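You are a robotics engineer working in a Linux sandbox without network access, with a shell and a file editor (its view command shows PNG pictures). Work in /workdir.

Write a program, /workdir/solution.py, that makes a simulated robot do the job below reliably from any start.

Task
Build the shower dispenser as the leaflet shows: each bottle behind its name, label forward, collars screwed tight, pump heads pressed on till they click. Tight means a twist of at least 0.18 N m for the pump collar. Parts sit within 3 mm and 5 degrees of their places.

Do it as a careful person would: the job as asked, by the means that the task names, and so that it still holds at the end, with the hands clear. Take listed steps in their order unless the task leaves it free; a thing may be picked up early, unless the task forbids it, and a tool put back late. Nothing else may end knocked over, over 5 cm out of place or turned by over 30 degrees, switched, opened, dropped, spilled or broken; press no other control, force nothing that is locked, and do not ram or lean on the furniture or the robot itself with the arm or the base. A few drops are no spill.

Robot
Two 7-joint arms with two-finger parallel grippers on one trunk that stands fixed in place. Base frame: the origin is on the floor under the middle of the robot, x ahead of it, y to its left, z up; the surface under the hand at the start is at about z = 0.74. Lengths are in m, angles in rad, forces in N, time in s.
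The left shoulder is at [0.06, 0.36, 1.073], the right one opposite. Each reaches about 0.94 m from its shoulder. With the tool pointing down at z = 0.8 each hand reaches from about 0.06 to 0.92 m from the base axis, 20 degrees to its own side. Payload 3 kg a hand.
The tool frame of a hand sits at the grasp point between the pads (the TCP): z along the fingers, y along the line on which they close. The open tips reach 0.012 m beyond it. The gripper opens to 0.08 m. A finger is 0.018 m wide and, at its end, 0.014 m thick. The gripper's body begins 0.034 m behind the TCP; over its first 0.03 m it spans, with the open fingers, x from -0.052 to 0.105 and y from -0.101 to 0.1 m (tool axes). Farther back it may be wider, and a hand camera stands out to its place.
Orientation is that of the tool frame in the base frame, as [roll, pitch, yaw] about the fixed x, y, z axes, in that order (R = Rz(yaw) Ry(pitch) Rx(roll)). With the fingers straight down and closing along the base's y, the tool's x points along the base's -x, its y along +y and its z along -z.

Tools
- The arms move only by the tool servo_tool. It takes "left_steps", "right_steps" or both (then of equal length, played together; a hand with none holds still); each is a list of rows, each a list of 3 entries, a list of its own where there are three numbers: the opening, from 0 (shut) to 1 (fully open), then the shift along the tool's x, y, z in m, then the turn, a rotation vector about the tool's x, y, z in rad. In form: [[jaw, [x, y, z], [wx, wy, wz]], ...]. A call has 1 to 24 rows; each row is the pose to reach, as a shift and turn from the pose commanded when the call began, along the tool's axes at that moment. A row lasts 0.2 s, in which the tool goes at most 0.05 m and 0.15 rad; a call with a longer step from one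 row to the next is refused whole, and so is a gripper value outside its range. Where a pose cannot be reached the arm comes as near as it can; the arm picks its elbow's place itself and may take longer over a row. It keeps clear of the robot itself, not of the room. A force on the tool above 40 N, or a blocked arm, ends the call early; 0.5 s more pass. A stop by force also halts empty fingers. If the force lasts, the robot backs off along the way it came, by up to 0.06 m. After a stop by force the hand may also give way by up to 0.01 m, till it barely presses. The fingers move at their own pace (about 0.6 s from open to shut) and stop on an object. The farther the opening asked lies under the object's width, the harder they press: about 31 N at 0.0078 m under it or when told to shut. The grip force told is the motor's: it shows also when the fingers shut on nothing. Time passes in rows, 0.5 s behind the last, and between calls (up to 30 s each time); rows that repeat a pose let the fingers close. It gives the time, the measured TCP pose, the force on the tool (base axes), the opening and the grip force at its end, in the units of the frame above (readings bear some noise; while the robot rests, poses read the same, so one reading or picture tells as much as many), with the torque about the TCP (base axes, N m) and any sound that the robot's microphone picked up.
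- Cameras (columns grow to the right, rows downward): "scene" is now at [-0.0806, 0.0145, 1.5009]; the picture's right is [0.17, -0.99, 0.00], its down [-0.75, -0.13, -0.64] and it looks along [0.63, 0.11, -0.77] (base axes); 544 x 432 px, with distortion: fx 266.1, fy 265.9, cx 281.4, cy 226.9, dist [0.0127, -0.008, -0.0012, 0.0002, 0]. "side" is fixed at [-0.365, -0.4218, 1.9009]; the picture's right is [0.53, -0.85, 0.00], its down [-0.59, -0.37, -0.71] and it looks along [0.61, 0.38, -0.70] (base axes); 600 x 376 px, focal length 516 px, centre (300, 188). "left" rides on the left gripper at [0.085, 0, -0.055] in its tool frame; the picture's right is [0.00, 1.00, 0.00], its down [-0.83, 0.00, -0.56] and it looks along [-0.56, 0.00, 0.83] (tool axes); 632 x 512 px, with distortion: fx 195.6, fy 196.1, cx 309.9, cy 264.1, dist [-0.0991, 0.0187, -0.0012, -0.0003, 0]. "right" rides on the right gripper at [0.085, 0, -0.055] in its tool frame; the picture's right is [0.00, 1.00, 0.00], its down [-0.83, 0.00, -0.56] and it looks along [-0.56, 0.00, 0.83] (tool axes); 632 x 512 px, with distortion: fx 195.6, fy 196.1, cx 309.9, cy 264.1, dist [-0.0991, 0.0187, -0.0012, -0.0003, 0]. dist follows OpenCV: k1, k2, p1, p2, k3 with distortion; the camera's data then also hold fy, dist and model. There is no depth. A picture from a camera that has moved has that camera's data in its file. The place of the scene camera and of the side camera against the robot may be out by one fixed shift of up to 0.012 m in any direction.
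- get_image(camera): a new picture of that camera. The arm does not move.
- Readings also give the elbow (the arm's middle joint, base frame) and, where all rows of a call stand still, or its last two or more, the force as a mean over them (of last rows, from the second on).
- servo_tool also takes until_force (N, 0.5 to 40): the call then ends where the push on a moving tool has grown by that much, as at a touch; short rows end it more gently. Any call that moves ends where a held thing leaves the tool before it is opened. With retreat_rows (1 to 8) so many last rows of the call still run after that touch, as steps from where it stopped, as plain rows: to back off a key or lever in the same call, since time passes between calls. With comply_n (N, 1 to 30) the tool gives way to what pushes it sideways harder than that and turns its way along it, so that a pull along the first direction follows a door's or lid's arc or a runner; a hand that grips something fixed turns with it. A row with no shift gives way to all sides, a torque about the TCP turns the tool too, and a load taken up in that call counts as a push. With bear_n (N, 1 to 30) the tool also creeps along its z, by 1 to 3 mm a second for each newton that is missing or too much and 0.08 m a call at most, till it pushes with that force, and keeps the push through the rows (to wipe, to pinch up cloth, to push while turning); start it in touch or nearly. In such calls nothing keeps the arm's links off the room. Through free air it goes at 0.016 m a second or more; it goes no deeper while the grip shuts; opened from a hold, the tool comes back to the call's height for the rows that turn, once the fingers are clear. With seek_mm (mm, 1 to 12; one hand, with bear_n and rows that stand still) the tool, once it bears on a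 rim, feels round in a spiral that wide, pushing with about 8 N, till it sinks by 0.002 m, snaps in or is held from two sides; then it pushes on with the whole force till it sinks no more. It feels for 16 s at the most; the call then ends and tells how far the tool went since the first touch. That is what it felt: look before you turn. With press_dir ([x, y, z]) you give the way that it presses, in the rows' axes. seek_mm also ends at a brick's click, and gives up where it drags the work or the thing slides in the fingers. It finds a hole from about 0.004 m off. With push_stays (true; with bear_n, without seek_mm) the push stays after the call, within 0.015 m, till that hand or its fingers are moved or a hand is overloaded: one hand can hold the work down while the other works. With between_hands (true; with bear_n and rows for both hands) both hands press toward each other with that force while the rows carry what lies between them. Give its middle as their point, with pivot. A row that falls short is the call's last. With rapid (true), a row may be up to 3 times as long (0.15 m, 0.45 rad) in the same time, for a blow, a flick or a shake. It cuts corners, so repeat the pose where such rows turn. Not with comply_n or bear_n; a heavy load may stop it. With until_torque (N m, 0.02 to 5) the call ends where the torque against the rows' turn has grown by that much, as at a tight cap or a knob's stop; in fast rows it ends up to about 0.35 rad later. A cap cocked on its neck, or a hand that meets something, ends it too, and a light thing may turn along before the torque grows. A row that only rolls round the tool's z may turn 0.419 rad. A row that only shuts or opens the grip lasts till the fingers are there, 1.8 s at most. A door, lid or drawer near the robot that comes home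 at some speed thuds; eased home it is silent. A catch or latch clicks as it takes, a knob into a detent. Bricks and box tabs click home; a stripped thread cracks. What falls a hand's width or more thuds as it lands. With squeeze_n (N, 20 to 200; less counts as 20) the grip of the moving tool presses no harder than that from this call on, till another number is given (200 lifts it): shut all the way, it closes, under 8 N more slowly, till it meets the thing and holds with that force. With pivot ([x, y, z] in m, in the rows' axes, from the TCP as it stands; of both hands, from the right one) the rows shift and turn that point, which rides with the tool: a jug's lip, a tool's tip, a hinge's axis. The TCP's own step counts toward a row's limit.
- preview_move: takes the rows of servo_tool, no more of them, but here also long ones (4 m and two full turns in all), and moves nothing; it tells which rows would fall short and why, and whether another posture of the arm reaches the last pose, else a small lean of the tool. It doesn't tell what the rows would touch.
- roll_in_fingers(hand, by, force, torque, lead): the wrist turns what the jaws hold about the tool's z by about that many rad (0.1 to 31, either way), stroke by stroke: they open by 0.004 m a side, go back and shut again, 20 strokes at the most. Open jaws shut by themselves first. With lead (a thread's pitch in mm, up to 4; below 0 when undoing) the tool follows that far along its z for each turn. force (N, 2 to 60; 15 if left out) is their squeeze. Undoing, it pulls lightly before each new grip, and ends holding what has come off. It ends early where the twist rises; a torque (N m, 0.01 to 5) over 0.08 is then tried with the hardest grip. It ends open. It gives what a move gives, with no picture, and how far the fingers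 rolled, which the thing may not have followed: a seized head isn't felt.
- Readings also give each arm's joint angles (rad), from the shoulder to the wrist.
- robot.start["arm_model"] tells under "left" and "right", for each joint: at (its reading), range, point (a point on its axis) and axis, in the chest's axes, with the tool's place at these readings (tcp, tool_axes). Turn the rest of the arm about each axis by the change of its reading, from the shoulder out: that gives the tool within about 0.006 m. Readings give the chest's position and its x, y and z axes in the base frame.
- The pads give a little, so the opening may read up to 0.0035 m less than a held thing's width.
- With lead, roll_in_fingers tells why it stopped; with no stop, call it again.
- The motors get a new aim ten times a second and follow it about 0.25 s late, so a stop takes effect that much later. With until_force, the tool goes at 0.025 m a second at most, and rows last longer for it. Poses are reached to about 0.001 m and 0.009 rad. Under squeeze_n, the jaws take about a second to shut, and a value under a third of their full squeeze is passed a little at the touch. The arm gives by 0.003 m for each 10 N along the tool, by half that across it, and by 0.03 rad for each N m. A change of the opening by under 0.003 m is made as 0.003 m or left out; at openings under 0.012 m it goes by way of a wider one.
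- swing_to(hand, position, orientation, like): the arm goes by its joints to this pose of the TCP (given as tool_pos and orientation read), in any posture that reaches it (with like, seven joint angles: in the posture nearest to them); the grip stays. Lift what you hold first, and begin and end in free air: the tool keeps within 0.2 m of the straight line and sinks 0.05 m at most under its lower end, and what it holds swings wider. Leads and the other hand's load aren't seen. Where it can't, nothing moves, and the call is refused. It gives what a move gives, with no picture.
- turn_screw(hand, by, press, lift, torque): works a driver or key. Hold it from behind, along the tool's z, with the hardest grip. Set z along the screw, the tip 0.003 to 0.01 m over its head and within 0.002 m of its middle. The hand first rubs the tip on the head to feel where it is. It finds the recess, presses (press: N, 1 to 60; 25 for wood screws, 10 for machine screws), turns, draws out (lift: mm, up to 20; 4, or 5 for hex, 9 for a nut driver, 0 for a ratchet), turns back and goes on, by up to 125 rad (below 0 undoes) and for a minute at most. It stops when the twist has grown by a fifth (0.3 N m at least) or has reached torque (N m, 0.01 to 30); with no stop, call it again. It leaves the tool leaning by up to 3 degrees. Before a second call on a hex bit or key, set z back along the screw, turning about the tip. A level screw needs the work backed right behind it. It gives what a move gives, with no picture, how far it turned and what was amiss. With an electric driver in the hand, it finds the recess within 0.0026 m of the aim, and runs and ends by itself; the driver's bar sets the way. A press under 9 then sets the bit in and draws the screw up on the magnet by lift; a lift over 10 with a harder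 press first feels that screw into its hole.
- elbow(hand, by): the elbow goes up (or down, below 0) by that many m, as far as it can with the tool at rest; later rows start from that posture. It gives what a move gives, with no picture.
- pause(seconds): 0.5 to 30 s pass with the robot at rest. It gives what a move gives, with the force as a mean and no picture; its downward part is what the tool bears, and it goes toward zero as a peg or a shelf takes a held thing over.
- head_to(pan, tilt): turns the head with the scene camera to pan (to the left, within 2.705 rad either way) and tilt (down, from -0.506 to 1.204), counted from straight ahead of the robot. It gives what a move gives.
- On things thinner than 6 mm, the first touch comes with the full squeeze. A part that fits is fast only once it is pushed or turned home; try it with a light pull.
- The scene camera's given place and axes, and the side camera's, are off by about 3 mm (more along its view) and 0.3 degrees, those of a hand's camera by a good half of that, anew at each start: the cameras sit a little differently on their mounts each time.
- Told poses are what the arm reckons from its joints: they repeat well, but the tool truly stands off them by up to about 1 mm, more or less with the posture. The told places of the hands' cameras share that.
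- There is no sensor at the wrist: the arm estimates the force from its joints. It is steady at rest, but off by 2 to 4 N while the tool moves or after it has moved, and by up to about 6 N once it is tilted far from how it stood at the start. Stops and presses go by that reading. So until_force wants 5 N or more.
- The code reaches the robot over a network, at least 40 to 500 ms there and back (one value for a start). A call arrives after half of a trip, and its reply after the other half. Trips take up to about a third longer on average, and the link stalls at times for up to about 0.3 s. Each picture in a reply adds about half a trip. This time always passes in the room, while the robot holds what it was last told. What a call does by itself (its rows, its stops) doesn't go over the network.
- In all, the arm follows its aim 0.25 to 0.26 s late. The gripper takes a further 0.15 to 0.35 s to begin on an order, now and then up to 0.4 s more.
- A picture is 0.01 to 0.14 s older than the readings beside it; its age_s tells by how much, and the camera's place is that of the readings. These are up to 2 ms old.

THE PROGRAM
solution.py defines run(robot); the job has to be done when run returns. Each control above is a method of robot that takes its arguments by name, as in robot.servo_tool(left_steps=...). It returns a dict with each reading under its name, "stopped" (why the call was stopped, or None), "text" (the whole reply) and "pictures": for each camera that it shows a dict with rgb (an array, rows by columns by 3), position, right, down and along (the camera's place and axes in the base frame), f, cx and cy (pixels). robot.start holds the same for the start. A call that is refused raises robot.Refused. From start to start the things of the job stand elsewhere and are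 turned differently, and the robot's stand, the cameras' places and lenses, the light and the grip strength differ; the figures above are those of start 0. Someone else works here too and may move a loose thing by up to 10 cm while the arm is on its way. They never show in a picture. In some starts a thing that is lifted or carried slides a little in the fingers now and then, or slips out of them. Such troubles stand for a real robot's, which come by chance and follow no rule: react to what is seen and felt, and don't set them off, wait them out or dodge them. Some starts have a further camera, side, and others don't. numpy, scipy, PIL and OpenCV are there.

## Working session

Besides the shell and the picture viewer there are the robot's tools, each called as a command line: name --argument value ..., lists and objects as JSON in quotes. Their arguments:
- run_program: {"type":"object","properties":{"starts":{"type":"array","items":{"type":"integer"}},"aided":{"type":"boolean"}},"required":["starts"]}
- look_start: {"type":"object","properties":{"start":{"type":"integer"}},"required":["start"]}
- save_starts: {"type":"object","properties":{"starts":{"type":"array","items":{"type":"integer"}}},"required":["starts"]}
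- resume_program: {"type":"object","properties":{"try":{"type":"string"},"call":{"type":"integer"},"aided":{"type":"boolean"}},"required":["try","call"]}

Start 0 reads:
time: 0.0
left_tool_pos: [0.5953, 0.2895, 1.0842]
left_orientation: [-3.142, 0.0, -3.142]
left_contact_force: [0.0, 0.0, 0.0]
left_wrist_torque: [0.0, 0.0, 0.0]
left_opening: 0.08
left_grip_force: 0.0
left_joint angles: [0.084, -0.031, 0.047, 2.073, 0.002, 1.101, 0.129]
left_elbow: [0.132, 0.35, 1.391]
right_tool_pos: [0.5855, -0.1978, 1.0483]
right_orientation: [3.142, 0.0, -3.142]
right_contact_force: [0.0, 0.0, 0.0]
right_wrist_torque: [0.0, 0.0, 0.0]
right_opening: 0.08
right_grip_force: 0.0
right_joint angles: [0.22, 0.03, 0.08, 2.093, -0.003, 1.019, 0.302]
right_elbow: [0.1482, -0.334, 1.3859]
chest position: [0.0002, -0.0001, 1.0729]
chest axes: [[1.0, 0.0, 0.0], [0.0, 1.0, 0.0], [0.0, 0.0, 1.0]]
head pan, tilt: [0.173, 0.873]
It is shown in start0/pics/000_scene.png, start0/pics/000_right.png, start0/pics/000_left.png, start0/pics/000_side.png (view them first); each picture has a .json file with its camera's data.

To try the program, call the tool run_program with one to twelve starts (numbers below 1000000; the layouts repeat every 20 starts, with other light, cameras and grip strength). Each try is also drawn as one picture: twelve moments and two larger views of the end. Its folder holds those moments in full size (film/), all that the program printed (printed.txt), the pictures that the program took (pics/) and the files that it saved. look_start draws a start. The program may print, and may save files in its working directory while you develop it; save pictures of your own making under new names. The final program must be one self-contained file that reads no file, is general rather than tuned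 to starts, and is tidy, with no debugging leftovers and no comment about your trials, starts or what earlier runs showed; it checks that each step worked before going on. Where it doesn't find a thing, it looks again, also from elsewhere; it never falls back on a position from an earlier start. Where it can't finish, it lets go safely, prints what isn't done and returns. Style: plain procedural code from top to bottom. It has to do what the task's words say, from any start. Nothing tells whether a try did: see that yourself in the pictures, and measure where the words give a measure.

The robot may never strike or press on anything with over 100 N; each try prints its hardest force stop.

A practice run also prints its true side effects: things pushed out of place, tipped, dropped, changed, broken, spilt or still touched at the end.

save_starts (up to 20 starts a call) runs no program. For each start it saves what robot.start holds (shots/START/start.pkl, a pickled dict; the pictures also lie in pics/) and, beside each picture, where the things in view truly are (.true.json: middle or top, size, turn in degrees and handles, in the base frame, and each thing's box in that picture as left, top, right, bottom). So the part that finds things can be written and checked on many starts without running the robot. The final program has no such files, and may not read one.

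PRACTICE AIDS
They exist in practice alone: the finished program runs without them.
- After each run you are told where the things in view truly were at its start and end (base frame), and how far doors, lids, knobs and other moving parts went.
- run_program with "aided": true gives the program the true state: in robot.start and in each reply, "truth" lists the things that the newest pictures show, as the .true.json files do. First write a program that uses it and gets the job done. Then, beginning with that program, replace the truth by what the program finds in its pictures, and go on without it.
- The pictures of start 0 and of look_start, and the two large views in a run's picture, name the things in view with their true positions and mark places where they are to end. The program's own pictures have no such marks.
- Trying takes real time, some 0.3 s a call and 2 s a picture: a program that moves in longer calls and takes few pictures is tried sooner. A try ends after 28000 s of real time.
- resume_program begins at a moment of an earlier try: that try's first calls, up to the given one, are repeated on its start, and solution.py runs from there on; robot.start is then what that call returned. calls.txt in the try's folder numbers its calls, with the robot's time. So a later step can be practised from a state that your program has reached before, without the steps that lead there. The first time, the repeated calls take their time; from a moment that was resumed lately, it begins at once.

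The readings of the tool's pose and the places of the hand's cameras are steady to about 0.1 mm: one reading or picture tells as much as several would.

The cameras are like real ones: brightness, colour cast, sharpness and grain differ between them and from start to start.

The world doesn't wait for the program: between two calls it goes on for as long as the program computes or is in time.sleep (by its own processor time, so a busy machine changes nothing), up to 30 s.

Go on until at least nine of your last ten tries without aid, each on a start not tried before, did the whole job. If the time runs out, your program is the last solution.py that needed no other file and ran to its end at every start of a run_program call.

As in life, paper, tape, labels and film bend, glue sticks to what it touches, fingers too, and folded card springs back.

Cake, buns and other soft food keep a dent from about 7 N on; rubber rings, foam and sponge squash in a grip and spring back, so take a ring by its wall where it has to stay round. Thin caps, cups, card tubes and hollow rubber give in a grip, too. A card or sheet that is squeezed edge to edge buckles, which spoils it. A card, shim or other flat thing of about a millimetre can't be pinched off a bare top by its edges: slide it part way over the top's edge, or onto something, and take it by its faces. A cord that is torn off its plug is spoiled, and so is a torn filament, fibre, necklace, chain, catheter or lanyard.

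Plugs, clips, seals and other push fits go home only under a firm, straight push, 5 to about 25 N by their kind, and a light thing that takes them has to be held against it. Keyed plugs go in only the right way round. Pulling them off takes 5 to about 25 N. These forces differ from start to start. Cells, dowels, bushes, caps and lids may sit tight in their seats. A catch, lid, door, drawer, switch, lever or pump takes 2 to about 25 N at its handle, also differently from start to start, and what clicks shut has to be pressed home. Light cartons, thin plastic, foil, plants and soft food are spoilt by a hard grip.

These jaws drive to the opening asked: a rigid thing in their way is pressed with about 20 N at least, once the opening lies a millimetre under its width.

```bash
cd /workdir; ls -laR . | head -60; cat start0/pics/*.json; nproc; free -g
```

```text
.:
total 16
drwxr-xr-x  4 agent agent 4096 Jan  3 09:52 .
drwxr-xr-x 22 root  root  4096 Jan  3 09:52 ..
drwxr-xr-x  2 agent agent 4096 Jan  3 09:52 pics
drwxr-xr-x  3 agent agent 4096 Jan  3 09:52 start0

./pics:
total 8
drwxr-xr-x 2 agent agent 4096 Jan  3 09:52 .
drwxr-xr-x 4 agent agent 4096 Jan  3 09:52 ..

./start0:
total 12
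drwxr-xr-x 3 agent agent 4096 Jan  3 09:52 .
drwxr-xr-x 4 agent agent 4096 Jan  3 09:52 ..
drwxr-xr-x 2 agent agent 4096 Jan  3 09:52 pics

./start0/pics:
total 1576
drwxr-xr-x 2 agent agent   4096 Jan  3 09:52 .
drwxr-xr-x 3 agent agent   4096 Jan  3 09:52 ..
-rw-r--r-- 1 agent agent    275 Jan  1  1970 000_left.json
-rw-r--r-- 1 agent agent 376938 Jan  1  1970 000_left.png
-rw-r--r-- 1 agent agent    273 Jan  1  1970 000_right.json
-rw-r--r-- 1 agent agent 456853 Jan  1  1970 000_right.png
-rw-r--r-- 1 agent agent    277 Jan  1  1970 000_scene.json
-rw-r--r-- 1 agent agent 344526 Jan  1  1970 000_scene.png
-rw-r--r-- 1 agent agent    199 Jan  1  1970 000_side.json
-rw-r--r-- 1 agent agent 398016 Jan  1  1970 000_side.png
{"position": [0.5109, 0.289, 1.1382], "right": [0.0014, 1.0, 0.0007], "down": [0.8266, -0.0015, 0.5628], "along": [0.5628, -0.0003, -0.8266], "f": 195.6, "cx": 309.9, "cy": 264.1, "fy": 196.1, "dist": [-0.0991, 0.0187, -0.0012, -0.0003, 0], "model": "radial", "age_s": 0.028}{"position": [0.5006, -0.1979, 1.1028], "right": [0.0011, 1.0, 0.0007], "down": [0.8267, -0.0012, 0.5627], "along": [0.5627, -0.0, -0.8267], "f": 195.6, "cx": 309.9, "cy": 264.1, "fy": 196.1, "dist": [-0.0991, 0.0187, -0.0012, -0.0003, 0], "model": "radial", "age_s": 0.03}{"position": [-0.0806, 0.0145, 1.5009], "right": [0.1718, -0.9851, 0.0], "down": [-0.7548, -0.1316, -0.6426], "along": [0.6331, 0.1104, -0.7662], "f": 266.1, "cx": 281.4, "cy": 226.9, "fy": 265.9, "dist": [0.0127, -0.008, -0.0012, 0.0002, 0], "model": "radial", "age_s": 0.047}{"position": [-0.365, -0.4218, 1.9009], "right": [0.5265, -0.8502, 0.0], "down": [-0.5948, -0.3684, -0.7145], "along": [0.6074, 0.3762, -0.6997], "f": 516.5, "cx": 300.0, "cy": 188.0, "age_s": 0.054}2
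               total        used        free      shared  buff/cache   available
Mem:               3           0           3           0           0           3
Swap:              0           0           0
```

View /workdir/start0/pics/000_scene.png

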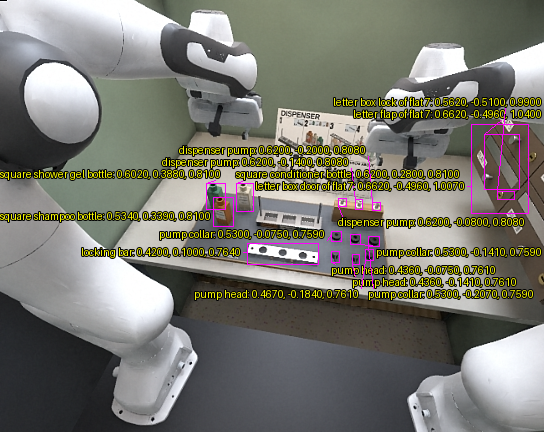

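View /workdir/start0/pics/000_right.png

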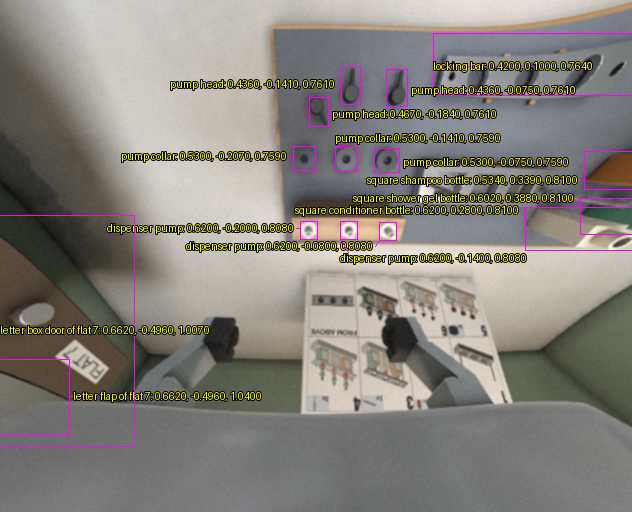

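View /workdir/start0/pics/000_left.png

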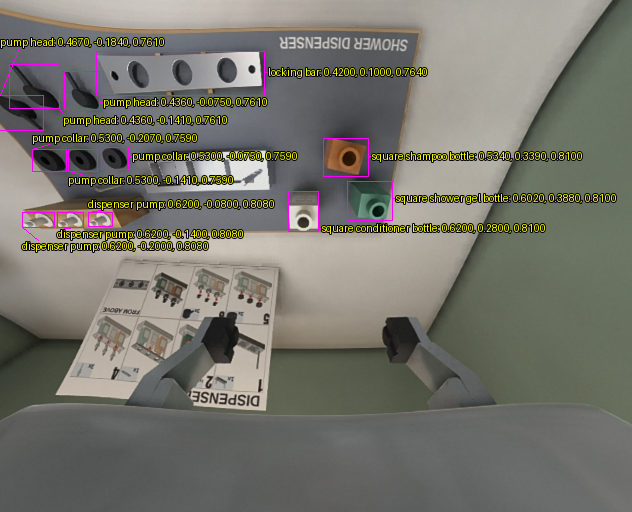

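View /workdir/start0/pics/000_side.png

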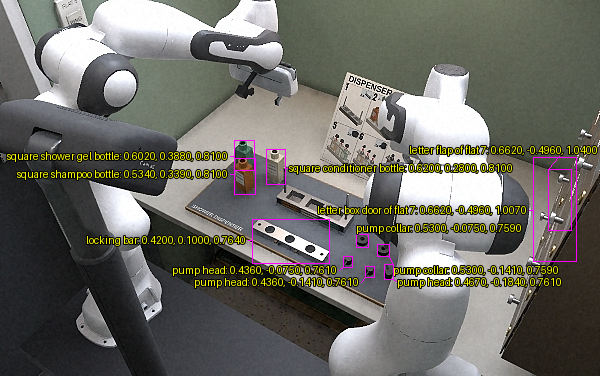

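save_starts --starts '[0,1,2,3,4,5,6,7,8,9,10,11,12,13,14,15,16,17,18,19]'

```text
shots/0: start.pkl, pics/000_scene.true.json, pics/000_right.true.json, pics/000_left.true.json, pics/000_side.true.json
shots/1: start.pkl, pics/000_scene.true.json, pics/000_right.true.json, pics/000_left.true.json
shots/2: start.pkl, pics/000_scene.true.json, pics/000_right.true.json, pics/000_left.true.json
shots/3: start.pkl, pics/000_scene.true.json, pics/000_right.true.json, pics/000_left.true.json
shots/4: start.pkl, pics/000_scene.true.json, pics/000_right.true.json, pics/000_left.true.json
shots/5: start.pkl, pics/000_scene.true.json, pics/000_right.true.json, pics/000_left.true.json
shots/6: start.pkl, pics/000_scene.true.json, pics/000_right.true.json, pics/000_left.true.json
shots/7: start.pkl, pics/000_scene.true.json, pics/000_right.true.json, pics/000_left.true.json
shots/8: start.pkl, pics/000_scene.true.json, pics/000_right.true.json, pics/000_left.true.json
shots/9: start.pkl, pics/000_scene.true.json, pics/000_right.true.json, pics/000_left.true.json
shots/10: start.pkl, pics/000_scene.true.json, pics/000_right.true.json, pics/000_left.true.json
shots/11: start.pkl, pics/000_scene.true.json, pics/000_right.true.json, pics/000_left.true.json, pics/000_side.true.json
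shots/12: start.pkl, pics/000_scene.true.json, pics/000_right.true.json, pics/000_left.true.json
shots/13: start.pkl, pics/000_scene.true.json, pics/000_right.true.json, pics/000_left.true.json
shots/14: start.pkl, pics/000_scene.true.json, pics/000_right.true.json, pics/000_left.true.json
shots/15: start.pkl, pics/000_scene.true.json, pics/000_right.true.json, pics/000_left.true.json
shots/16: start.pkl, pics/000_scene.true.json, pics/000_right.true.json, pics/000_left.true.json
shots/17: start.pkl, pics/000_scene.true.json, pics/000_right.true.json, pics/000_left.true.json
shots/18: start.pkl, pics/000_scene.true.json, pics/000_right.true.json, pics/000_left.true.json
shots/19: start.pkl, pics/000_scene.true.json, pics/000_right.true.json, pics/000_left.true.json
```

```bash
cd /workdir; ls shots/0/pics; cat shots/0/pics/000_scene.true.json; echo; python3 -c "
import pickle,numpy as np
d=pickle.load(open('shots/0/start.pkl','rb'))
for k,v in d.items():
    if k=='pictures':
        for c,p in v.items(): print(c,{a:(b.shape if a=='rgb' else b) for a,b in p.items()})
    else: print(k,':',v)
"; python3 -V; python3 -c "import cv2,scipy,numpy; print(cv2.__version__,scipy.__version__,numpy.__version__)"; pip list 2>/dev/null
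```

```text
000_left.json
000_left.png
000_left.true.json
000_right.json
000_right.png
000_right.true.json
000_scene.json
000_scene.png
000_scene.true.json
000_side.json
000_side.png
000_side.true.json
{"time_s": 0.0, "things": [{"name": "locking bar", "centre": [0.42, 0.1, 0.764], "size": [0.236, 0.04, 0.008], "yaw": -90.0, "tilt": 0, "foot_top_z": [0.76, 0.768], "box": [247, 243, 318, 264]}, {"name": "square shampoo bottle", "centre": [0.534, 0.339, 0.81], "size": [0.046, 0.038, 0.116], "yaw": -100.0, "tilt": 0, "foot_top_z": [0.752, 0.868], "box": [213, 197, 233, 226]}, {"name": "dispenser pump", "centre": [0.62, -0.08, 0.808], "size": [0.025, 0.025, 0.104], "yaw": -90.0, "tilt": 0, "foot_top_z": [0.756, 0.86], "box": [338, 198, 346, 206]}, {"name": "square conditioner bottle", "centre": [0.62, 0.28, 0.81], "size": [0.046, 0.038, 0.116], "yaw": -90.0, "tilt": 0, "foot_top_z": [0.752, 0.868], "box": [236, 183, 253, 211]}, {"name": "dispenser pump", "centre": [0.62, -0.14, 0.808], "size": [0.025, 0.025, 0.104], "yaw": -90.0, "tilt": 0, "foot_top_z": [0.756, 0.86], "box": [355, 199, 362, 209]}, {"name": "square shower gel bottle", "centre": [0.602, 0.388, 0.81], "size": [0.046, 0.038, 0.116], "yaw": 88.0, "tilt": 0, "foot_top_z": [0.752, 0.868], "box": [206, 183, 225, 209]}, {"name": "dispenser pump", "centre": [0.62, -0.2, 0.808], "size": [0.025, 0.025, 0.104], "yaw": -90.0, "tilt": 0, "foot_top_z": [0.756, 0.86], "box": [372, 202, 380, 210]}, {"name": "pump collar", "centre": [0.53, -0.075, 0.759], "size": [0.034, 0.034, 0.014], "yaw": -90.0, "tilt": 0, "foot_top_z": [0.752, 0.766], "box": [331, 231, 341, 241]}, {"name": "pump head", "centre": [0.436, -0.075, 0.761], "size": [0.021, 0.038, 0.018], "yaw": -90.0, "tilt": 0, "foot_top_z": [0.752, 0.77], "box": [331, 251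, 339, 262]}, {"name": "pump collar", "centre": [0.53, -0.141, 0.759], "size": [0.034, 0.034, 0.014], "yaw": -90.0, "tilt": 0, "foot_top_z": [0.752, 0.766], "box": [350, 234, 360, 244]}, {"name": "pump head", "centre": [0.436, -0.141, 0.761], "size": [0.021, 0.038, 0.018], "yaw": -90.0, "tilt": 0, "foot_top_z": [0.752, 0.77], "box": [352, 254, 359, 264]}, {"name": "pump collar", "centre": [0.53, -0.207, 0.759], "size": [0.034, 0.034, 0.014], "yaw": -90.0, "tilt": 0, "foot_top_z": [0.752, 0.766], "box": [368, 236, 379, 246]}, {"name": "pump head", "centre": [0.467, -0.184, 0.761], "size": [0.021, 0.038, 0.018], "yaw": 123.0, "tilt": 0, "foot_top_z": [0.752, 0.77], "box": [365, 249, 373, 260]}, {"name": "letter flap of flat 7", "centre": [0.662, -0.496, 1.04], "handles": [[0.662, -0.495, 1.034]], "moves": "turns", "axis": [-1.0, 0.0, 0.0], "pivot": [0.795, -0.496, 1.054], "now": -0.0, "shut_open": [0.0, 80.0], "box": [484, 134, 519, 189]}, {"name": "letter box door of flat 7", "centre": [0.662, -0.496, 1.007], "handles": [[0.639, -0.477, 0.99]], "moves": "turns", "axis": [0.0, 0.0, -1.0], "pivot": [0.795, -0.495, 0.954], "now": 0.0, "shut_open": [0.0, 88.0], "box": [471, 124, 528, 213]}, {"name": "letter box lock of flat 7", "centre": [0.562, -0.51, 0.99], "handles": [[0.564, -0.492, 0.99]], "moves": "turns", "axis": [0.0, -1.0, 0.0], "pivot": [0.564, -0.495, 0.99], "now": 0.0, "shut_open": [0.0, 90.0], "box": [497, 191, 514, 199]}]}
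stopped : None
text : time: 0.0
left_tool_pos: [0.5953, 0.2895, 1.0842]
left_orientation: [-3.142, 0.0, -3.142]
left_contact_force: [0.0, 0.0, 0.0]
left_wrist_torque: [0.0, 0.0, 0.0]
left_opening: 0.08
left_grip_force: 0.0
left_joint angles: [0.084, -0.031, 0.047, 2.073, 0.002, 1.101, 0.129]
left_elbow: [0.132, 0.35, 1.391]
right_tool_pos: [0.5855, -0.1978, 1.0483]
right_orientation: [3.142, 0.0, -3.142]
right_contact_force: [0.0, 0.0, 0.0]
right_wrist_torque: [0.0, 0.0, 0.0]
right_opening: 0.08
right_grip_force: 0.0
right_joint angles: [0.22, 0.03, 0.08, 2.093, -0.003, 1.019, 0.302]
right_elbow: [0.1482, -0.334, 1.3859]
chest position: [0.0002, -0.0001, 1.0729]
chest axes: [[1.0, 0.0, 0.0], [0.0, 1.0, 0.0], [0.0, 0.0, 1.0]]
head pan, tilt: [0.173, 0.873]
time : 0.0
left_tool_pos : [0.5953, 0.2895, 1.0842]
left_orientation : [-3.142, 0.0, -3.142]
left_contact_force : [0.0, 0.0, 0.0]
left_wrist_torque : [0.0, 0.0, 0.0]
left_opening : 0.08
left_grip_force : 0.0
left_joint angles : [0.084, -0.031, 0.047, 2.073, 0.002, 1.101, 0.129]
left_elbow : [0.132, 0.35, 1.391]
right_tool_pos : [0.5855, -0.1978, 1.0483]
right_orientation : [3.142, 0.0, -3.142]
right_contact_force : [0.0, 0.0, 0.0]
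right_wrist_torque : [0.0, 0.0, 0.0]
right_opening : 0.08
right_grip_force : 0.0
right_joint angles : [0.22, 0.03, 0.08, 2.093, -0.003, 1.019, 0.302]
right_elbow : [0.1482, -0.334, 1.3859]
chest position : [0.0002, -0.0001, 1.0729]
chest axes : [[1.0, 0.0, 0.0], [0.0, 1.0, 0.0], [0.0, 0.0, 1.0]]
head pan, tilt : [0.173, 0.873]
scene {'position': array([-0.0806,  0.0145,  1.5009]), 'right': array([ 0.1718, -0.9851,  0.    ]), 'down': array([-0.7548, -0.1316, -0.6426]), 'along': array([ 0.6331,  0.1104, -0.7662]), 'f': 266.1, 'cx': 281.4, 'cy': 226.9, 'fy': 265.9, 'dist': array([ 0.0127, -0.008 , -0.0012,  0.0002,  0.    ]), 'model': 'radial', 'age_s': 0.047, 'rgb': (432, 544, 3)}
right {'position': array([ 0.5006, -0.1979,  1.1028]), 'right': array([1.1e-03, 1.0e+00, 7.0e-04]), 'down': array([ 0.8267, -0.0012,  0.5627]), 'along': array([ 0.5627, -0.    , -0.8267]), 'f': 195.6, 'cx': 309.9, 'cy': 264.1, 'fy': 196.1, 'dist': array([-0.0991,  0.0187, -0.0012, -0.0003,  0.    ]), 'model': 'radial', 'age_s': 0.03, 'rgb': (512, 632, 3)}
left {'position': array([0.5109, 0.289 , 1.1382]), 'right': array([1.4e-03, 1.0e+00, 7.0e-04]), 'down': array([ 0.8266, -0.0015,  0.5628]), 'along': array([ 5.628e-01, -3.000e-04, -8.266e-01]), 'f': 195.6, 'cx': 309.9, 'cy': 264.1, 'fy': 196.1, 'dist': array([-0.0991,  0.0187, -0.0012, -0.0003,  0.    ]), 'model': 'radial', 'age_s': 0.028, 'rgb': (512, 632, 3)}
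side {'position': array([-0.365 , -0.4218,  1.9009]), 'right': array([ 0.5265, -0.8502,  0.    ]), 'down': array([-0.5948, -0.3684, -0.7145]), 'along': array([ 0.6074,  0.3762, -0.6997]), 'f': 516.5, 'cx': 300.0, 'cy': 188.0, 'age_s': 0.054, 'rgb': (376, 600, 3)}
arm_model : {'left': {'at': [0.08447, -0.03211, 0.04643, 2.07275, 0.0014, 1.10095, 0.1295], 'range': [[-2.86234, 2.86234], [-1.72788, 1.72788], [-2.86234, 2.86234], [0.10472, 3.03687], [-2.86234, 2.86234], [-0.57596, 3.12414], [-3.64774, 2.07694]], 'point': [[0.06, 0.36, 0.0], [0.06, 0.36, 0.0], [0.0499, 0.3609, 0.3158], [0.1317, 0.3501, 0.3185], [0.5082, 0.3008, 0.2181], [0.5082, 0.3008, 0.2181], [0.5954, 0.2894, 0.1111]], 'axis': [[0.0, 0.0, -1.0], [0.0843, 0.9964, 0.0], [0.0319, -0.0027, -0.9995], [0.1304, 0.9915, 0.0015], [-0.8841, 0.1156, 0.4528], [0.1297, 0.9916, 0.0002], [0.0001, -0.0002, 1.0]], 'slides': [False, False, False, False, False, False, False], 'tcp': [0.5954, 0.2894, 0.0111], 'tool_axes': [[-1.0, 0.0006, 0.0001], [0.0006, 1.0, 0.0002], [-0.0001, 0.0002, -1.0]]}, 'right': {'at': [0.22078, 0.0295, 0.07959, 2.09335, -0.00279, 1.01875, 0.30177], 'range': [[-2.86234, 2.86234], [-1.72788, 1.72788], [-2.86234, 2.86234], [0.10472, 3.03687], [-2.86234, 2.86234], [-0.57596, 3.12414], [-3.64774, 2.07694]], 'point': [[0.06, -0.36, 0.0], [0.06, -0.36, 0.0], [0.0691, -0.358, 0.3159], [0.1478, -0.3336, 0.3134], [0.5014, -0.2237, 0.1823], [0.5014, -0.2237, 0.1823], [0.5854, -0.1976, 0.0753]], 'axis': [[0.0, 0.0, 1.0], [-0.219, 0.9757, 0.0], [0.0287, 0.0064, 0.9996], [-0.2959, 0.9552, 0.0023], [0.813, 0.2531, -0.5244], [-0.2972, 0.9548, 0.0], [0.0001, 0.0, -1.0]], 'slides': [False, False, False, False, False, False, False], 'tcp': [0.5855, -0.1976, -0.0247], 'tool_axes': [[-1.0, 0.0, -0.0001], [0.0, 1.0, 0.0],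 [0.0001, 0.0, -1.0]]}}
Python 3.13.15
4.12.0 1.16.1 2.3.5
```

```bash
cd /workdir; mkdir -p tmp; cat > tmp/sum.py <<'E'
import json,glob,pickle
for s in range(20):
    d=pickle.load(open(f'shots/{s}/start.pkl','rb'))
    print('---',s,d['left_tool_pos'],d['right_tool_pos'],d['head pan, tilt'],d['chest position'], d['left_orientation'], d['right_orientation'])
    seen={}
    for f in glob.glob(f'shots/{s}/pics/*.true.json'):
        for t in json.load(open(f))['things']:
            seen[(t['name'],tuple(t['centre']))]=t
    for k,t in sorted(seen.items()):
        print('  ',k,t.get('size'),t.get('yaw'),t.get('tilt'),t.get('foot_top_z'))
E
python3 tmp/sum.py
```

```text
--- 0 [0.5953, 0.2895, 1.0842] [0.5855, -0.1978, 1.0483] [0.173, 0.873] [0.0002, -0.0001, 1.0729] [-3.142, 0.0, -3.142] [3.142, 0.0, -3.142]
   ('dispenser pump', (0.62, -0.2, 0.808)) [0.025, 0.025, 0.104] -90.0 0 [0.756, 0.86]
   ('dispenser pump', (0.62, -0.14, 0.808)) [0.025, 0.025, 0.104] -90.0 0 [0.756, 0.86]
   ('dispenser pump', (0.62, -0.08, 0.808)) [0.025, 0.025, 0.104] -90.0 0 [0.756, 0.86]
   ('letter box door of flat 7', (0.662, -0.496, 1.007)) None None None None
   ('letter box lock of flat 7', (0.562, -0.51, 0.99)) None None None None
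   ('letter flap of flat 7', (0.662, -0.496, 1.04)) None None None None
   ('locking bar', (0.42, 0.1, 0.764)) [0.236, 0.04, 0.008] -90.0 0 [0.76, 0.768]
   ('pump collar', (0.53, -0.207, 0.759)) [0.034, 0.034, 0.014] -90.0 0 [0.752, 0.766]
   ('pump collar', (0.53, -0.141, 0.759)) [0.034, 0.034, 0.014] -90.0 0 [0.752, 0.766]
   ('pump collar', (0.53, -0.075, 0.759)) [0.034, 0.034, 0.014] -90.0 0 [0.752, 0.766]
   ('pump head', (0.436, -0.141, 0.761)) [0.021, 0.038, 0.018] -90.0 0 [0.752, 0.77]
   ('pump head', (0.436, -0.075, 0.761)) [0.021, 0.038, 0.018] -90.0 0 [0.752, 0.77]
   ('pump head', (0.467, -0.184, 0.761)) [0.021, 0.038, 0.018] 123.0 0 [0.752, 0.77]
   ('square conditioner bottle', (0.62, 0.28, 0.81)) [0.046, 0.038, 0.116] -90.0 0 [0.752, 0.868]
   ('square shampoo bottle', (0.534, 0.339, 0.81)) [0.046, 0.038, 0.116] -100.0 0 [0.752, 0.868]
   ('square shower gel bottle', (0.602, 0.388, 0.81)) [0.046, 0.038, 0.116] 88.0 0 [0.752, 0.868]
--- 1 [0.539, 0.2174, 1.0279] [0.6535, -0.2374, 1.0451] [0.208, 0.829] [-0.0001, 0.0002, 1.0729] [-3.14, 0.0, -3.141] [-3.141, 0.0, 3.142]
   ('dispenser pump', (0.67, -0.15, 0.808)) [0.025, 0.025, 0.104] -90.0 0 [0.756, 0.86]
   ('dispenser pump', (0.67, -0.09, 0.808)) [0.025, 0.025, 0.104] -90.0 0 [0.756, 0.86]
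   ('dispenser pump', (0.67, -0.03, 0.808)) [0.025, 0.025, 0.104] -90.0 0 [0.756, 0.86]
   ('letter box door of flat 7', (0.712, -0.446, 1.007)) None None None None
   ('letter box lock of flat 7', (0.612, -0.46, 0.99)) None None None None
   ('letter flap of flat 7', (0.712, -0.446, 1.04)) None None None None
   ('locking bar', (0.47, 0.15, 0.764)) [0.236, 0.04, 0.008] -90.0 0 [0.76, 0.768]
   ('pump collar', (0.58, -0.157, 0.759)) [0.034, 0.034, 0.014] -90.0 0 [0.752, 0.766]
   ('pump collar', (0.58, -0.091, 0.759)) [0.034, 0.034, 0.014] -90.0 0 [0.752, 0.766]
   ('pump collar', (0.58, -0.025, 0.759)) [0.034, 0.034, 0.014] -90.0 0 [0.752, 0.766]
   ('pump head', (0.48, -0.169, 0.761)) [0.021, 0.038, 0.018] -95.0 0 [0.752, 0.77]
   ('pump head', (0.486, -0.091, 0.761)) [0.021, 0.038, 0.018] -90.0 0 [0.752, 0.77]
   ('pump head', (0.486, -0.025, 0.761)) [0.021, 0.038, 0.018] -90.0 0 [0.752, 0.77]
   ('square conditioner bottle', (0.67, 0.33, 0.81)) [0.046, 0.038, 0.116] -90.0 0 [0.752, 0.868]
   ('square shampoo bottle', (0.57, 0.4, 0.81)) [0.046, 0.038, 0.116] -90.0 0 [0.752, 0.868]
   ('square shower gel bottle', (0.67, 0.44, 0.81)) [0.046, 0.038, 0.116] -90.0 0 [0.752, 0.868]
--- 2 [0.5286, 0.2068, 1.0446] [0.4785, -0.281, 1.0822] [0.03, 0.742] [-0.0001, 0.0001, 1.073] [3.14, -0.002, 3.141] [3.141, -0.002, 3.142]
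   ('dispenser pump', (0.82, -0.25, 0.808)) [0.025, 0.025, 0.104] -90.0 0 [0.756, 0.86]
   ('dispenser pump', (0.82, -0.19, 0.808)) [0.025, 0.025, 0.104] -90.0 0 [0.756, 0.86]
   ('dispenser pump', (0.82, -0.13, 0.808)) [0.025, 0.025, 0.104] -90.0 0 [0.756, 0.86]
   ('letter box door of flat 6', (0.592, -0.546, 1.132)) None None None None
   ('letter box lock of flat 6', (0.492, -0.56, 1.115)) None None None None
   ('letter flap of flat 8', (0.592, -0.546, 1.04)) None None None None
   ('locking bar', (0.62, 0.05, 0.764)) [0.236, 0.04, 0.008] -90.0 0 [0.76, 0.768]
   ('pump collar', (0.73, -0.125, 0.759)) [0.034, 0.034, 0.014] -90.0 0 [0.752, 0.766]
   ('pump collar', (0.739, -0.274, 0.759)) [0.034, 0.034, 0.014] -63.0 0 [0.752, 0.766]
   ('pump collar', (0.739, -0.184, 0.759)) [0.034, 0.034, 0.014] -84.0 0 [0.752, 0.766]
   ('pump head', (0.636, -0.257, 0.761)) [0.021, 0.038, 0.018] -90.0 0 [0.752, 0.77]
   ('pump head', (0.636, -0.191, 0.761)) [0.021, 0.038, 0.018] -90.0 0 [0.752, 0.77]
   ('pump head', (0.636, -0.125, 0.761)) [0.021, 0.038, 0.018] -90.0 0 [0.752, 0.77]
   ('square conditioner bottle', (0.82, 0.23, 0.81)) [0.046, 0.038, 0.116] -90.0 0 [0.752, 0.868]
   ('square shampoo bottle', (0.72, 0.3, 0.81)) [0.046, 0.038, 0.116] -90.0 0 [0.752, 0.868]
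   ('square shower gel bottle', (0.832, 0.355, 0.81)) [0.046, 0.038, 0.116] 2.0 0 [0.752, 0.868]
--- 3 [0.5479, 0.1719, 1.0405] [0.5217, -0.3459, 1.0445] [0.045, 0.766] [-0.0, 0.0002, 1.0729] [-3.141, 0.0, 3.141] [3.141, 0.0, 3.141]
   ('dispenser pump', (0.77, -0.3, 0.808)) [0.025, 0.025, 0.104] -90.0 0 [0.756, 0.86]
   ('dispenser pump', (0.77, -0.24, 0.808)) [0.025, 0.025, 0.104] -90.0 0 [0.756, 0.86]
   ('dispenser pump', (0.77, -0.18, 0.808)) [0.025, 0.025, 0.104] -90.0 0 [0.756, 0.86]
   ('letter box door of flat 6', (0.542, -0.596, 1.132)) None None None None
   ('letter box door of flat 8', (0.542, -0.596, 1.007)) None None None None
   ('letter flap of flat 8', (0.542, -0.596, 1.04)) None None None None
   ('locking bar', (0.57, 0.0, 0.764)) [0.236, 0.04, 0.008] -90.0 0 [0.76, 0.768]
   ('pump collar', (0.68, -0.307, 0.759)) [0.034, 0.034, 0.014] -90.0 0 [0.752, 0.766]
   ('pump collar', (0.68, -0.241, 0.759)) [0.034, 0.034, 0.014] -90.0 0 [0.752, 0.766]
   ('pump collar', (0.68, -0.175, 0.759)) [0.034, 0.034, 0.014] -90.0 0 [0.752, 0.766]
   ('pump head', (0.586, -0.307, 0.761)) [0.021, 0.038, 0.018] -90.0 0 [0.752, 0.77]
   ('pump head', (0.586, -0.241, 0.761)) [0.021, 0.038, 0.018] -90.0 0 [0.752, 0.77]
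   ('pump head', (0.586, -0.175, 0.761)) [0.021, 0.038, 0.018] -90.0 0 [0.752, 0.77]
   ('square conditioner bottle', (0.77, 0.18, 0.81)) [0.046, 0.038, 0.116] -90.0 0 [0.752, 0.868]
   ('square shampoo bottle', (0.665, 0.237, 0.81)) [0.046, 0.038, 0.116] -69.0 0 [0.752, 0.868]
   ('square shower gel bottle', (0.77, 0.29, 0.81)) [0.046, 0.038, 0.116] -90.0 0 [0.752, 0.868]
--- 4 [0.4918, 0.1615, 1.0115] [0.4704, -0.2862, 1.0484] [-0.051, 0.641] [-0.0001, -0.0001, 1.073] [3.142, 0.0, 3.142] [3.141, 0.0, 3.141]
   ('dispenser pump', (0.82, -0.3, 0.808)) [0.025, 0.025, 0.104] -90.0 0 [0.756, 0.86]
   ('dispenser pump', (0.82, -0.24, 0.808)) [0.025, 0.025, 0.104] -90.0 0 [0.756, 0.86]
   ('dispenser pump', (0.82, -0.18, 0.808)) [0.025, 0.025, 0.104] -90.0 0 [0.756, 0.86]
   ('letter box door of flat 8', (0.592, -0.596, 1.007)) None None None None
   ('letter box lock of flat 8', (0.492, -0.61, 0.99)) None None None None
   ('letter flap of flat 8', (0.592, -0.596, 1.04)) None None None None
   ('locking bar', (0.62, 0.0, 0.764)) [0.236, 0.04, 0.008] -90.0 0 [0.76, 0.768]
   ('pump collar', (0.73, -0.307, 0.759)) [0.034, 0.034, 0.014] -90.0 0 [0.752, 0.766]
   ('pump collar', (0.73, -0.241, 0.759)) [0.034, 0.034, 0.014] -90.0 0 [0.752, 0.766]
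   ('pump collar', (0.73, -0.175, 0.759)) [0.034, 0.034, 0.014] -90.0 0 [0.752, 0.766]
   ('pump head', (0.636, -0.307, 0.761)) [0.021, 0.038, 0.018] -90.0 0 [0.752, 0.77]
   ('pump head', (0.636, -0.241, 0.761)) [0.021, 0.038, 0.018] -90.0 0 [0.752, 0.77]
   ('pump head', (0.641, -0.155, 0.761)) [0.021, 0.038, 0.018] -90.0 0 [0.752, 0.77]
   ('square conditioner bottle', (0.82, 0.18, 0.81)) [0.046, 0.038, 0.116] -90.0 0 [0.752, 0.868]
   ('square shampoo bottle', (0.706, 0.239, 0.81)) [0.046, 0.038, 0.116] 178.0 0 [0.752, 0.868]
   ('square shower gel bottle', (0.82, 0.29, 0.81)) [0.046, 0.038, 0.116] -90.0 0 [0.752, 0.868]Traceback (most recent call last):
  File "/workdir/tmp/sum.py", line 4, in <module>
    print('---',s,d['left_tool_pos'],d['right_tool_pos'],d['head pan, tilt'],d['chest position'], d['left_orientation'], d['right_orientation'])
                                                         ~^^^^^^^^^^^^^^^^^^
KeyError: 'head pan, tilt'
```

```bash
cd /workdir; cat > tmp/mont.py <<'E'
import pickle,cv2,numpy as np
ims=[]
for s in range(20):
    d=pickle.load(open(f'shots/{s}/start.pkl','rb'))
    im=d['pictures']['scene']['rgb'][:,:,::-1].copy()
    print(s,[(c,p['rgb'].shape,p['f']) for c,p in d['pictures'].items()])
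    im=cv2.resize(im,(544,432))
    cv2.putText(im,str(s),(10,30),0,1,(0,0,255),2)
    ims.append(im)
for k in range(0,20,12):
    sub=ims[k:k+12]
    while len(sub)%4: sub.append(np.zeros_like(ims[0]))
    cv2.imwrite(f'tmp/m{k}.png',np.vstack([np.hstack(sub[i:i+4]) for i in range(0,len(sub),4)]))
E
python3 tmp/mont.py
```

```text
0 [('scene', (432, 544, 3), 266.1), ('right', (512, 632, 3), 195.6), ('left', (512, 632, 3), 195.6), ('side', (376, 600, 3), 516.5)]
1 [('scene', (432, 544, 3), 237.6), ('right', (512, 632, 3), 195.6), ('left', (512, 632, 3), 195.6)]
2 [('scene', (432, 544, 3), 266.4), ('right', (512, 632, 3), 195.6), ('left', (512, 632, 3), 195.6)]
3 [('scene', (432, 544, 3), 241.9), ('right', (512, 632, 3), 195.6), ('left', (512, 632, 3), 195.6)]
4 [('scene', (432, 544, 3), 268.6), ('right', (512, 632, 3), 195.6), ('left', (512, 632, 3), 195.6)]
5 [('scene', (432, 544, 3), 599.1), ('right', (512, 632, 3), 195.6), ('left', (512, 632, 3), 195.6)]
6 [('scene', (432, 544, 3), 257.3), ('right', (512, 632, 3), 195.6), ('left', (512, 632, 3), 195.6)]
7 [('scene', (432, 544, 3), 238.1), ('right', (512, 632, 3), 195.6), ('left', (512, 632, 3), 195.6)]
8 [('scene', (432, 544, 3), 599.1), ('right', (512, 632, 3), 195.6), ('left', (512, 632, 3), 195.6)]
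9 [('scene', (432, 544, 3), 278.5), ('right', (512, 632, 3), 195.6), ('left', (512, 632, 3), 195.6)]
10 [('scene', (432, 544, 3), 599.1), ('right', (512, 632, 3), 195.6), ('left', (512, 632, 3), 195.6)]
11 [('scene', (432, 544, 3), 246.1), ('right', (512, 632, 3), 195.6), ('left', (512, 632, 3), 195.6), ('side', (376, 600, 3), 516.5)]
12 [('scene', (432, 544, 3), 599.1), ('right', (512, 632, 3), 195.6), ('left', (512, 632, 3), 195.6)]
13 [('scene', (432, 544, 3), 253.2), ('right', (512, 632, 3), 195.6), ('left', (512, 632, 3), 195.6)]
14 [('scene', (432, 544, 3), 267.9), ('right', (512, 632, 3), 195.6), ('left', (512, 632, 3), 195.6)]
15 [('scene', (432, 544, 3), 238.7), ('right', (512, 632, 3), 195.6), ('left', (512, 632, 3), 195.6)]
16 [('scene', (432, 544, 3), 280.3), ('right', (512, 632, 3), 195.6), ('left', (512, 632, 3), 195.6)]
17 [('scene', (432, 544, 3), 225.0), ('right', (512, 632, 3), 195.6), ('left', (512, 632, 3), 195.6)]
18 [('scene', (432, 544, 3), 599.1), ('right', (512, 632, 3), 195.6), ('left', (512, 632, 3), 195.6)]
19 [('scene', (432, 544, 3), 599.1), ('right', (512, 632, 3), 195.6), ('left', (512, 632, 3), 195.6)]
```

```bash
cd /workdir; sed -i "s/d\['head pan, tilt'\]/d.get('head pan, tilt')/; s/range(20)/range(5,20)/" tmp/sum.py; cat > tmp/sum.py <<'E'
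import json,glob,pickle
for s in range(5,20):
    d=pickle.load(open(f'shots/{s}/start.pkl','rb'))
    print('---',s,d['left_tool_pos'],d['right_tool_pos'],d.get('head pan, tilt'),d['chest position'], d['pictures']['scene']['position'], d['arm_model']['left']['point'][0])
    seen={}
    for f in glob.glob(f'shots/{s}/pics/*.true.json'):
        for t in json.load(open(f))['things']:
            seen[(t['name'],tuple(t['centre']))]=t
    print('; '.join(f"{k[0].replace('square ','').replace('pump ','').replace('dispenser ','').replace(' bottle','').replace('letter ','').replace(' of flat','')} {k[1][0]} {k[1][1]}"+(f" y{t['yaw']:.0f}" if t.get('yaw',-90)!=-90 else '')+(' TILT' if t.get('tilt') else '') for k,t in sorted(seen.items())))
E
python3 tmp/sum.py
```

```text
--- 5 [0.6647, 0.2064, 1.0966] [0.5157, -0.3382, 1.0272] None [-0.0001, 0.0001, 1.073] [ 0.0459 -0.6663  2.2295] [0.06, 0.36, 0.0]
pump 0.67 -0.25; pump 0.67 -0.19; pump 0.67 -0.13; box door 6 0.442 -0.546; box door 8 0.442 -0.546; flap 8 0.442 -0.546; locking bar 0.47 0.05; collar 0.58 -0.191; collar 0.581 -0.107 y-55; collar 0.595 -0.246 y-169; head 0.486 -0.257; head 0.486 -0.191; head 0.486 -0.125; conditioner 0.658 0.238 y87; shampoo 0.57 0.3; shower gel 0.665 0.316 y37
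--- 6 [0.5114, 0.194, 1.0398] [0.5504, -0.2932, 1.0854] [0.017, 0.82] [0.0001, -0.0, 1.0731] [-0.0761  0.0016  1.5055] [0.06, 0.36, 0.0]
pump 0.67 -0.25; pump 0.67 -0.19; pump 0.67 -0.13; box door 6 0.442 -0.546; box lock 5 0.612 -0.56; flap 8 0.442 -0.546; locking bar 0.47 0.05; collar 0.58 -0.191; collar 0.58 -0.125; collar 0.594 -0.259 y91; head 0.479 -0.262 y-155; head 0.486 -0.191; head 0.486 -0.125; conditioner 0.67 0.23; shampoo 0.57 0.281 y150; shower gel 0.675 0.333 y125
--- 7 [0.6348, 0.212, 1.0005] [0.5566, -0.3327, 1.0436] [0.016, 0.782] [0.0, -0.0001, 1.073] [-7.4100e-02  1.5000e-03  1.5089e+00] [0.06, 0.36, 0.0]
pump 0.72 -0.3; pump 0.72 -0.24; pump 0.72 -0.18; box door 6 0.492 -0.596; box door 8 0.492 -0.596; flap 8 0.492 -0.596; locking bar 0.52 0.0; collar 0.63 -0.307; collar 0.63 -0.241; collar 0.63 -0.175; head 0.536 -0.241; head 0.536 -0.175; head 0.537 -0.319 y11; conditioner 0.72 0.18; shampoo 0.62 0.25; shower gel 0.709 0.275 y42
--- 8 [0.5369, 0.105, 1.0408] [0.5889, -0.3433, 1.0659] None [0.0, -0.0, 1.073] [-0.5946 -0.1481  2.2507] [0.06, 0.36, 0.0]
pump 0.72 -0.3; pump 0.72 -0.24; pump 0.72 -0.18; box door 6 0.492 -0.596; box door 8 0.492 -0.596; flap 8 0.492 -0.596; locking bar 0.52 0.0; collar 0.63 -0.307; collar 0.63 -0.241; collar 0.63 -0.175; head 0.536 -0.307; head 0.536 -0.241; head 0.554 -0.151 y123; conditioner 0.72 0.18; shampoo 0.62 0.25; shower gel 0.737 0.309 y-176
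--- 9 [0.4794, 0.0742, 1.0387] [0.4514, -0.4375, 1.0244] [0.035, 0.944] [0.0, 0.0001, 1.0731] [-0.084   0.0027  1.495 ] [0.06, 0.36, 0.0]
pump 0.62 -0.35; pump 0.62 -0.29; pump 0.62 -0.23; box door 6 0.392 -0.646; box door 8 0.392 -0.646; flap 8 0.392 -0.646; locking bar 0.42 -0.05; collar 0.521 -0.306 y14; collar 0.53 -0.357; collar 0.53 -0.225; head 0.436 -0.357; head 0.461 -0.282 y176; head 0.462 -0.229 y6; conditioner 0.62 0.13; shampoo 0.52 0.2; shower gel 0.606 0.257 y-123
--- 10 [0.5308, 0.323, 1.0893] [0.5833, -0.1444, 1.048] None [-0.0001, -0.0, 1.073] [ 0.1282 -0.6058  2.1241] [0.06, 0.36, 0.0]
pump 0.72 -0.15; pump 0.72 -0.09; pump 0.72 -0.03; box door 6 0.492 -0.446; box door 8 0.492 -0.446; box lock 7 0.662 -0.46; locking bar 0.52 0.15; collar 0.63 -0.091; collar 0.63 -0.025; collar 0.641 -0.172 y-120; head 0.536 -0.025; head 0.54 -0.167 y-94; head 0.565 -0.108 y97; conditioner 0.731 0.328 y77; shampoo 0.62 0.4; shower gel 0.72 0.44
--- 11 [0.599, 0.2367, 1.1072] [0.5187, -0.2281, 1.0707] [0.077, 0.785] [0.0001, 0.0001, 1.0729] [-0.0745  0.0068  1.5085] [0.06, 0.36, 0.0]
pump 0.72 -0.2; pump 0.72 -0.14; pump 0.72 -0.08; box door 6 0.492 -0.496; box door 8 0.492 -0.496; flap 8 0.492 -0.496; locking bar 0.52 0.1; collar 0.63 -0.207; collar 0.63 -0.141; collar 0.63 -0.075; head 0.536 -0.207; head 0.536 -0.141; head 0.536 -0.075; conditioner 0.701 0.282 y-113; shampoo 0.624 0.316 y-69; shower gel 0.706 0.368 y-146
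--- 12 [0.621, 0.1662, 1.1043] [0.5444, -0.2695, 1.0112] None [0.0, 0.0001, 1.073] [ 0.1526 -0.6652  2.3109] [0.06, 0.36, 0.0]
pump 0.67 -0.25; pump 0.67 -0.19; pump 0.67 -0.13; box door 7 0.712 -0.546; box door 8 0.442 -0.546; box lock 7 0.612 -0.56; locking bar 0.47 0.05; collar 0.58 -0.257; collar 0.58 -0.125; collar 0.593 -0.185 y-156; head 0.486 -0.257; head 0.486 -0.125; head 0.498 -0.171 y-124; conditioner 0.67 0.23; shampoo 0.57 0.3; shower gel 0.67 0.34
--- 13 [0.6343, 0.2278, 1.0017] [0.4964, -0.2585, 1.0381] [0.021, 0.757] [-0.0001, 0.0, 1.0731] [-0.0728  0.0019  1.511 ] [0.06, 0.36, 0.0]
caddy 0.71 0.05; pump 0.77 -0.25; pump 0.77 -0.19; pump 0.77 -0.13; box door 8 0.542 -0.546; flap 8 0.542 -0.546; locking bar 0.57 0.05; collar 0.68 -0.191; collar 0.68 -0.125; collar 0.693 -0.272 y-60; head 0.586 -0.257; head 0.586 -0.191; head 0.615 -0.102 y139; conditioner 0.77 0.23; shampoo 0.67 0.3; shower gel 0.758 0.331 y162
--- 14 [0.622, 0.1333, 1.001] [0.5794, -0.3128, 1.0448] [0.037, 0.831] [-0.0001, -0.0001, 1.0728] [-0.0768  0.0032  1.5045] [0.06, 0.36, 0.0]
caddy 0.61 0.05; pump 0.67 -0.25; pump 0.67 -0.19; pump 0.67 -0.13; box lock 5 0.612 -0.56; box lock 7 0.612 -0.56; locking bar 0.47 0.05; collar 0.575 -0.264 y-173; collar 0.575 -0.141 y86; collar 0.58 -0.191; head 0.486 -0.257; head 0.486 -0.125; head 0.515 -0.179 y103; conditioner 0.67 0.23; shampoo 0.56 0.296 y127; shower gel 0.67 0.34
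--- 15 [0.6344, 0.2296, 1.0858] [0.5591, -0.2878, 1.0041] [0.026, 0.785] [0.0, 0.0002, 1.0729] [-0.0742  0.0024  1.5085] [0.06, 0.36, 0.0]
pump 0.72 -0.25; pump 0.72 -0.19; pump 0.72 -0.13; box door 8 0.492 -0.546; box lock 7 0.662 -0.56; flap 8 0.492 -0.546; locking bar 0.52 0.05; collar 0.63 -0.257; collar 0.63 -0.191; collar 0.643 -0.13 y5; head 0.536 -0.257; head 0.536 -0.191; head 0.536 -0.125; conditioner 0.72 0.23; shampoo 0.62 0.3; shower gel 0.72 0.34
--- 16 [0.5435, 0.2194, 1.013] [0.4765, -0.1991, 1.0636] [0.075, 0.77] [0.0, 0.0001, 1.0731] [-0.0736  0.0068  1.51  ] [0.06, 0.36, 0.0]
pump 0.77 -0.2; pump 0.77 -0.14; pump 0.77 -0.08; box door 6 0.542 -0.496; box door 8 0.542 -0.496; flap 8 0.542 -0.496; locking bar 0.57 0.1; collar 0.68 -0.207; collar 0.68 -0.141; collar 0.688 -0.057 y66; head 0.586 -0.207; head 0.586 -0.141; head 0.592 -0.066 y2; conditioner 0.77 0.28; shampoo 0.67 0.35; shower gel 0.771 0.375 y-144
--- 17 [0.4059, 0.0666, 1.0753] [0.4866, -0.3971, 1.0478] [0.017, 0.834] [-0.0001, 0.0001, 1.0732] [-7.6900e-02  1.5000e-03  1.5042e+00] [0.06, 0.36, 0.0]
pump 0.67 -0.3; pump 0.67 -0.24; pump 0.67 -0.18; box door 6 0.442 -0.596; box door 8 0.442 -0.596; flap 8 0.442 -0.596; locking bar 0.47 0.0; collar 0.562 -0.191 y-87; collar 0.58 -0.307; collar 0.58 -0.241; head 0.485 -0.243 y19; head 0.486 -0.307; head 0.486 -0.175; conditioner 0.67 0.18; shampoo 0.57 0.25; shower gel 0.67 0.29
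--- 18 [0.4818, 0.059, 1.0382] [0.3943, -0.3577, 1.055] None [0.0, 0.0001, 1.0732] [-0.6238 -0.2506  2.1835] [0.06, 0.36, 0.0]
pump 0.67 -0.35; pump 0.67 -0.29; pump 0.67 -0.23; box door 6 0.442 -0.646; box door 8 0.442 -0.646; flap 8 0.442 -0.646; locking bar 0.47 -0.05; collar 0.576 -0.376 y164; collar 0.58 -0.291; collar 0.58 -0.225; head 0.486 -0.291; head 0.486 -0.225; head 0.506 -0.362 y164; conditioner 0.67 0.13; shampoo 0.57 0.2; shower gel 0.686 0.236 y-179
--- 19 [0.5924, 0.2648, 1.0847] [0.58, -0.2553, 1.066] None [0.0001, 0.0, 1.0731] [-0.2652 -0.3938  2.2335] [0.06, 0.36, 0.0]
pump 0.67 -0.15; pump 0.67 -0.09; pump 0.67 -0.03; box lock 7 0.612 -0.46; flap 7 0.712 -0.446; flap 8 0.442 -0.446; locking bar 0.47 0.15; collar 0.58 -0.157; collar 0.58 -0.091; collar 0.586 -0.043 y-94; head 0.486 -0.157; head 0.486 -0.091; head 0.486 -0.025; conditioner 0.67 0.33; shampoo 0.57 0.4; shower gel 0.657 0.42 y39
```

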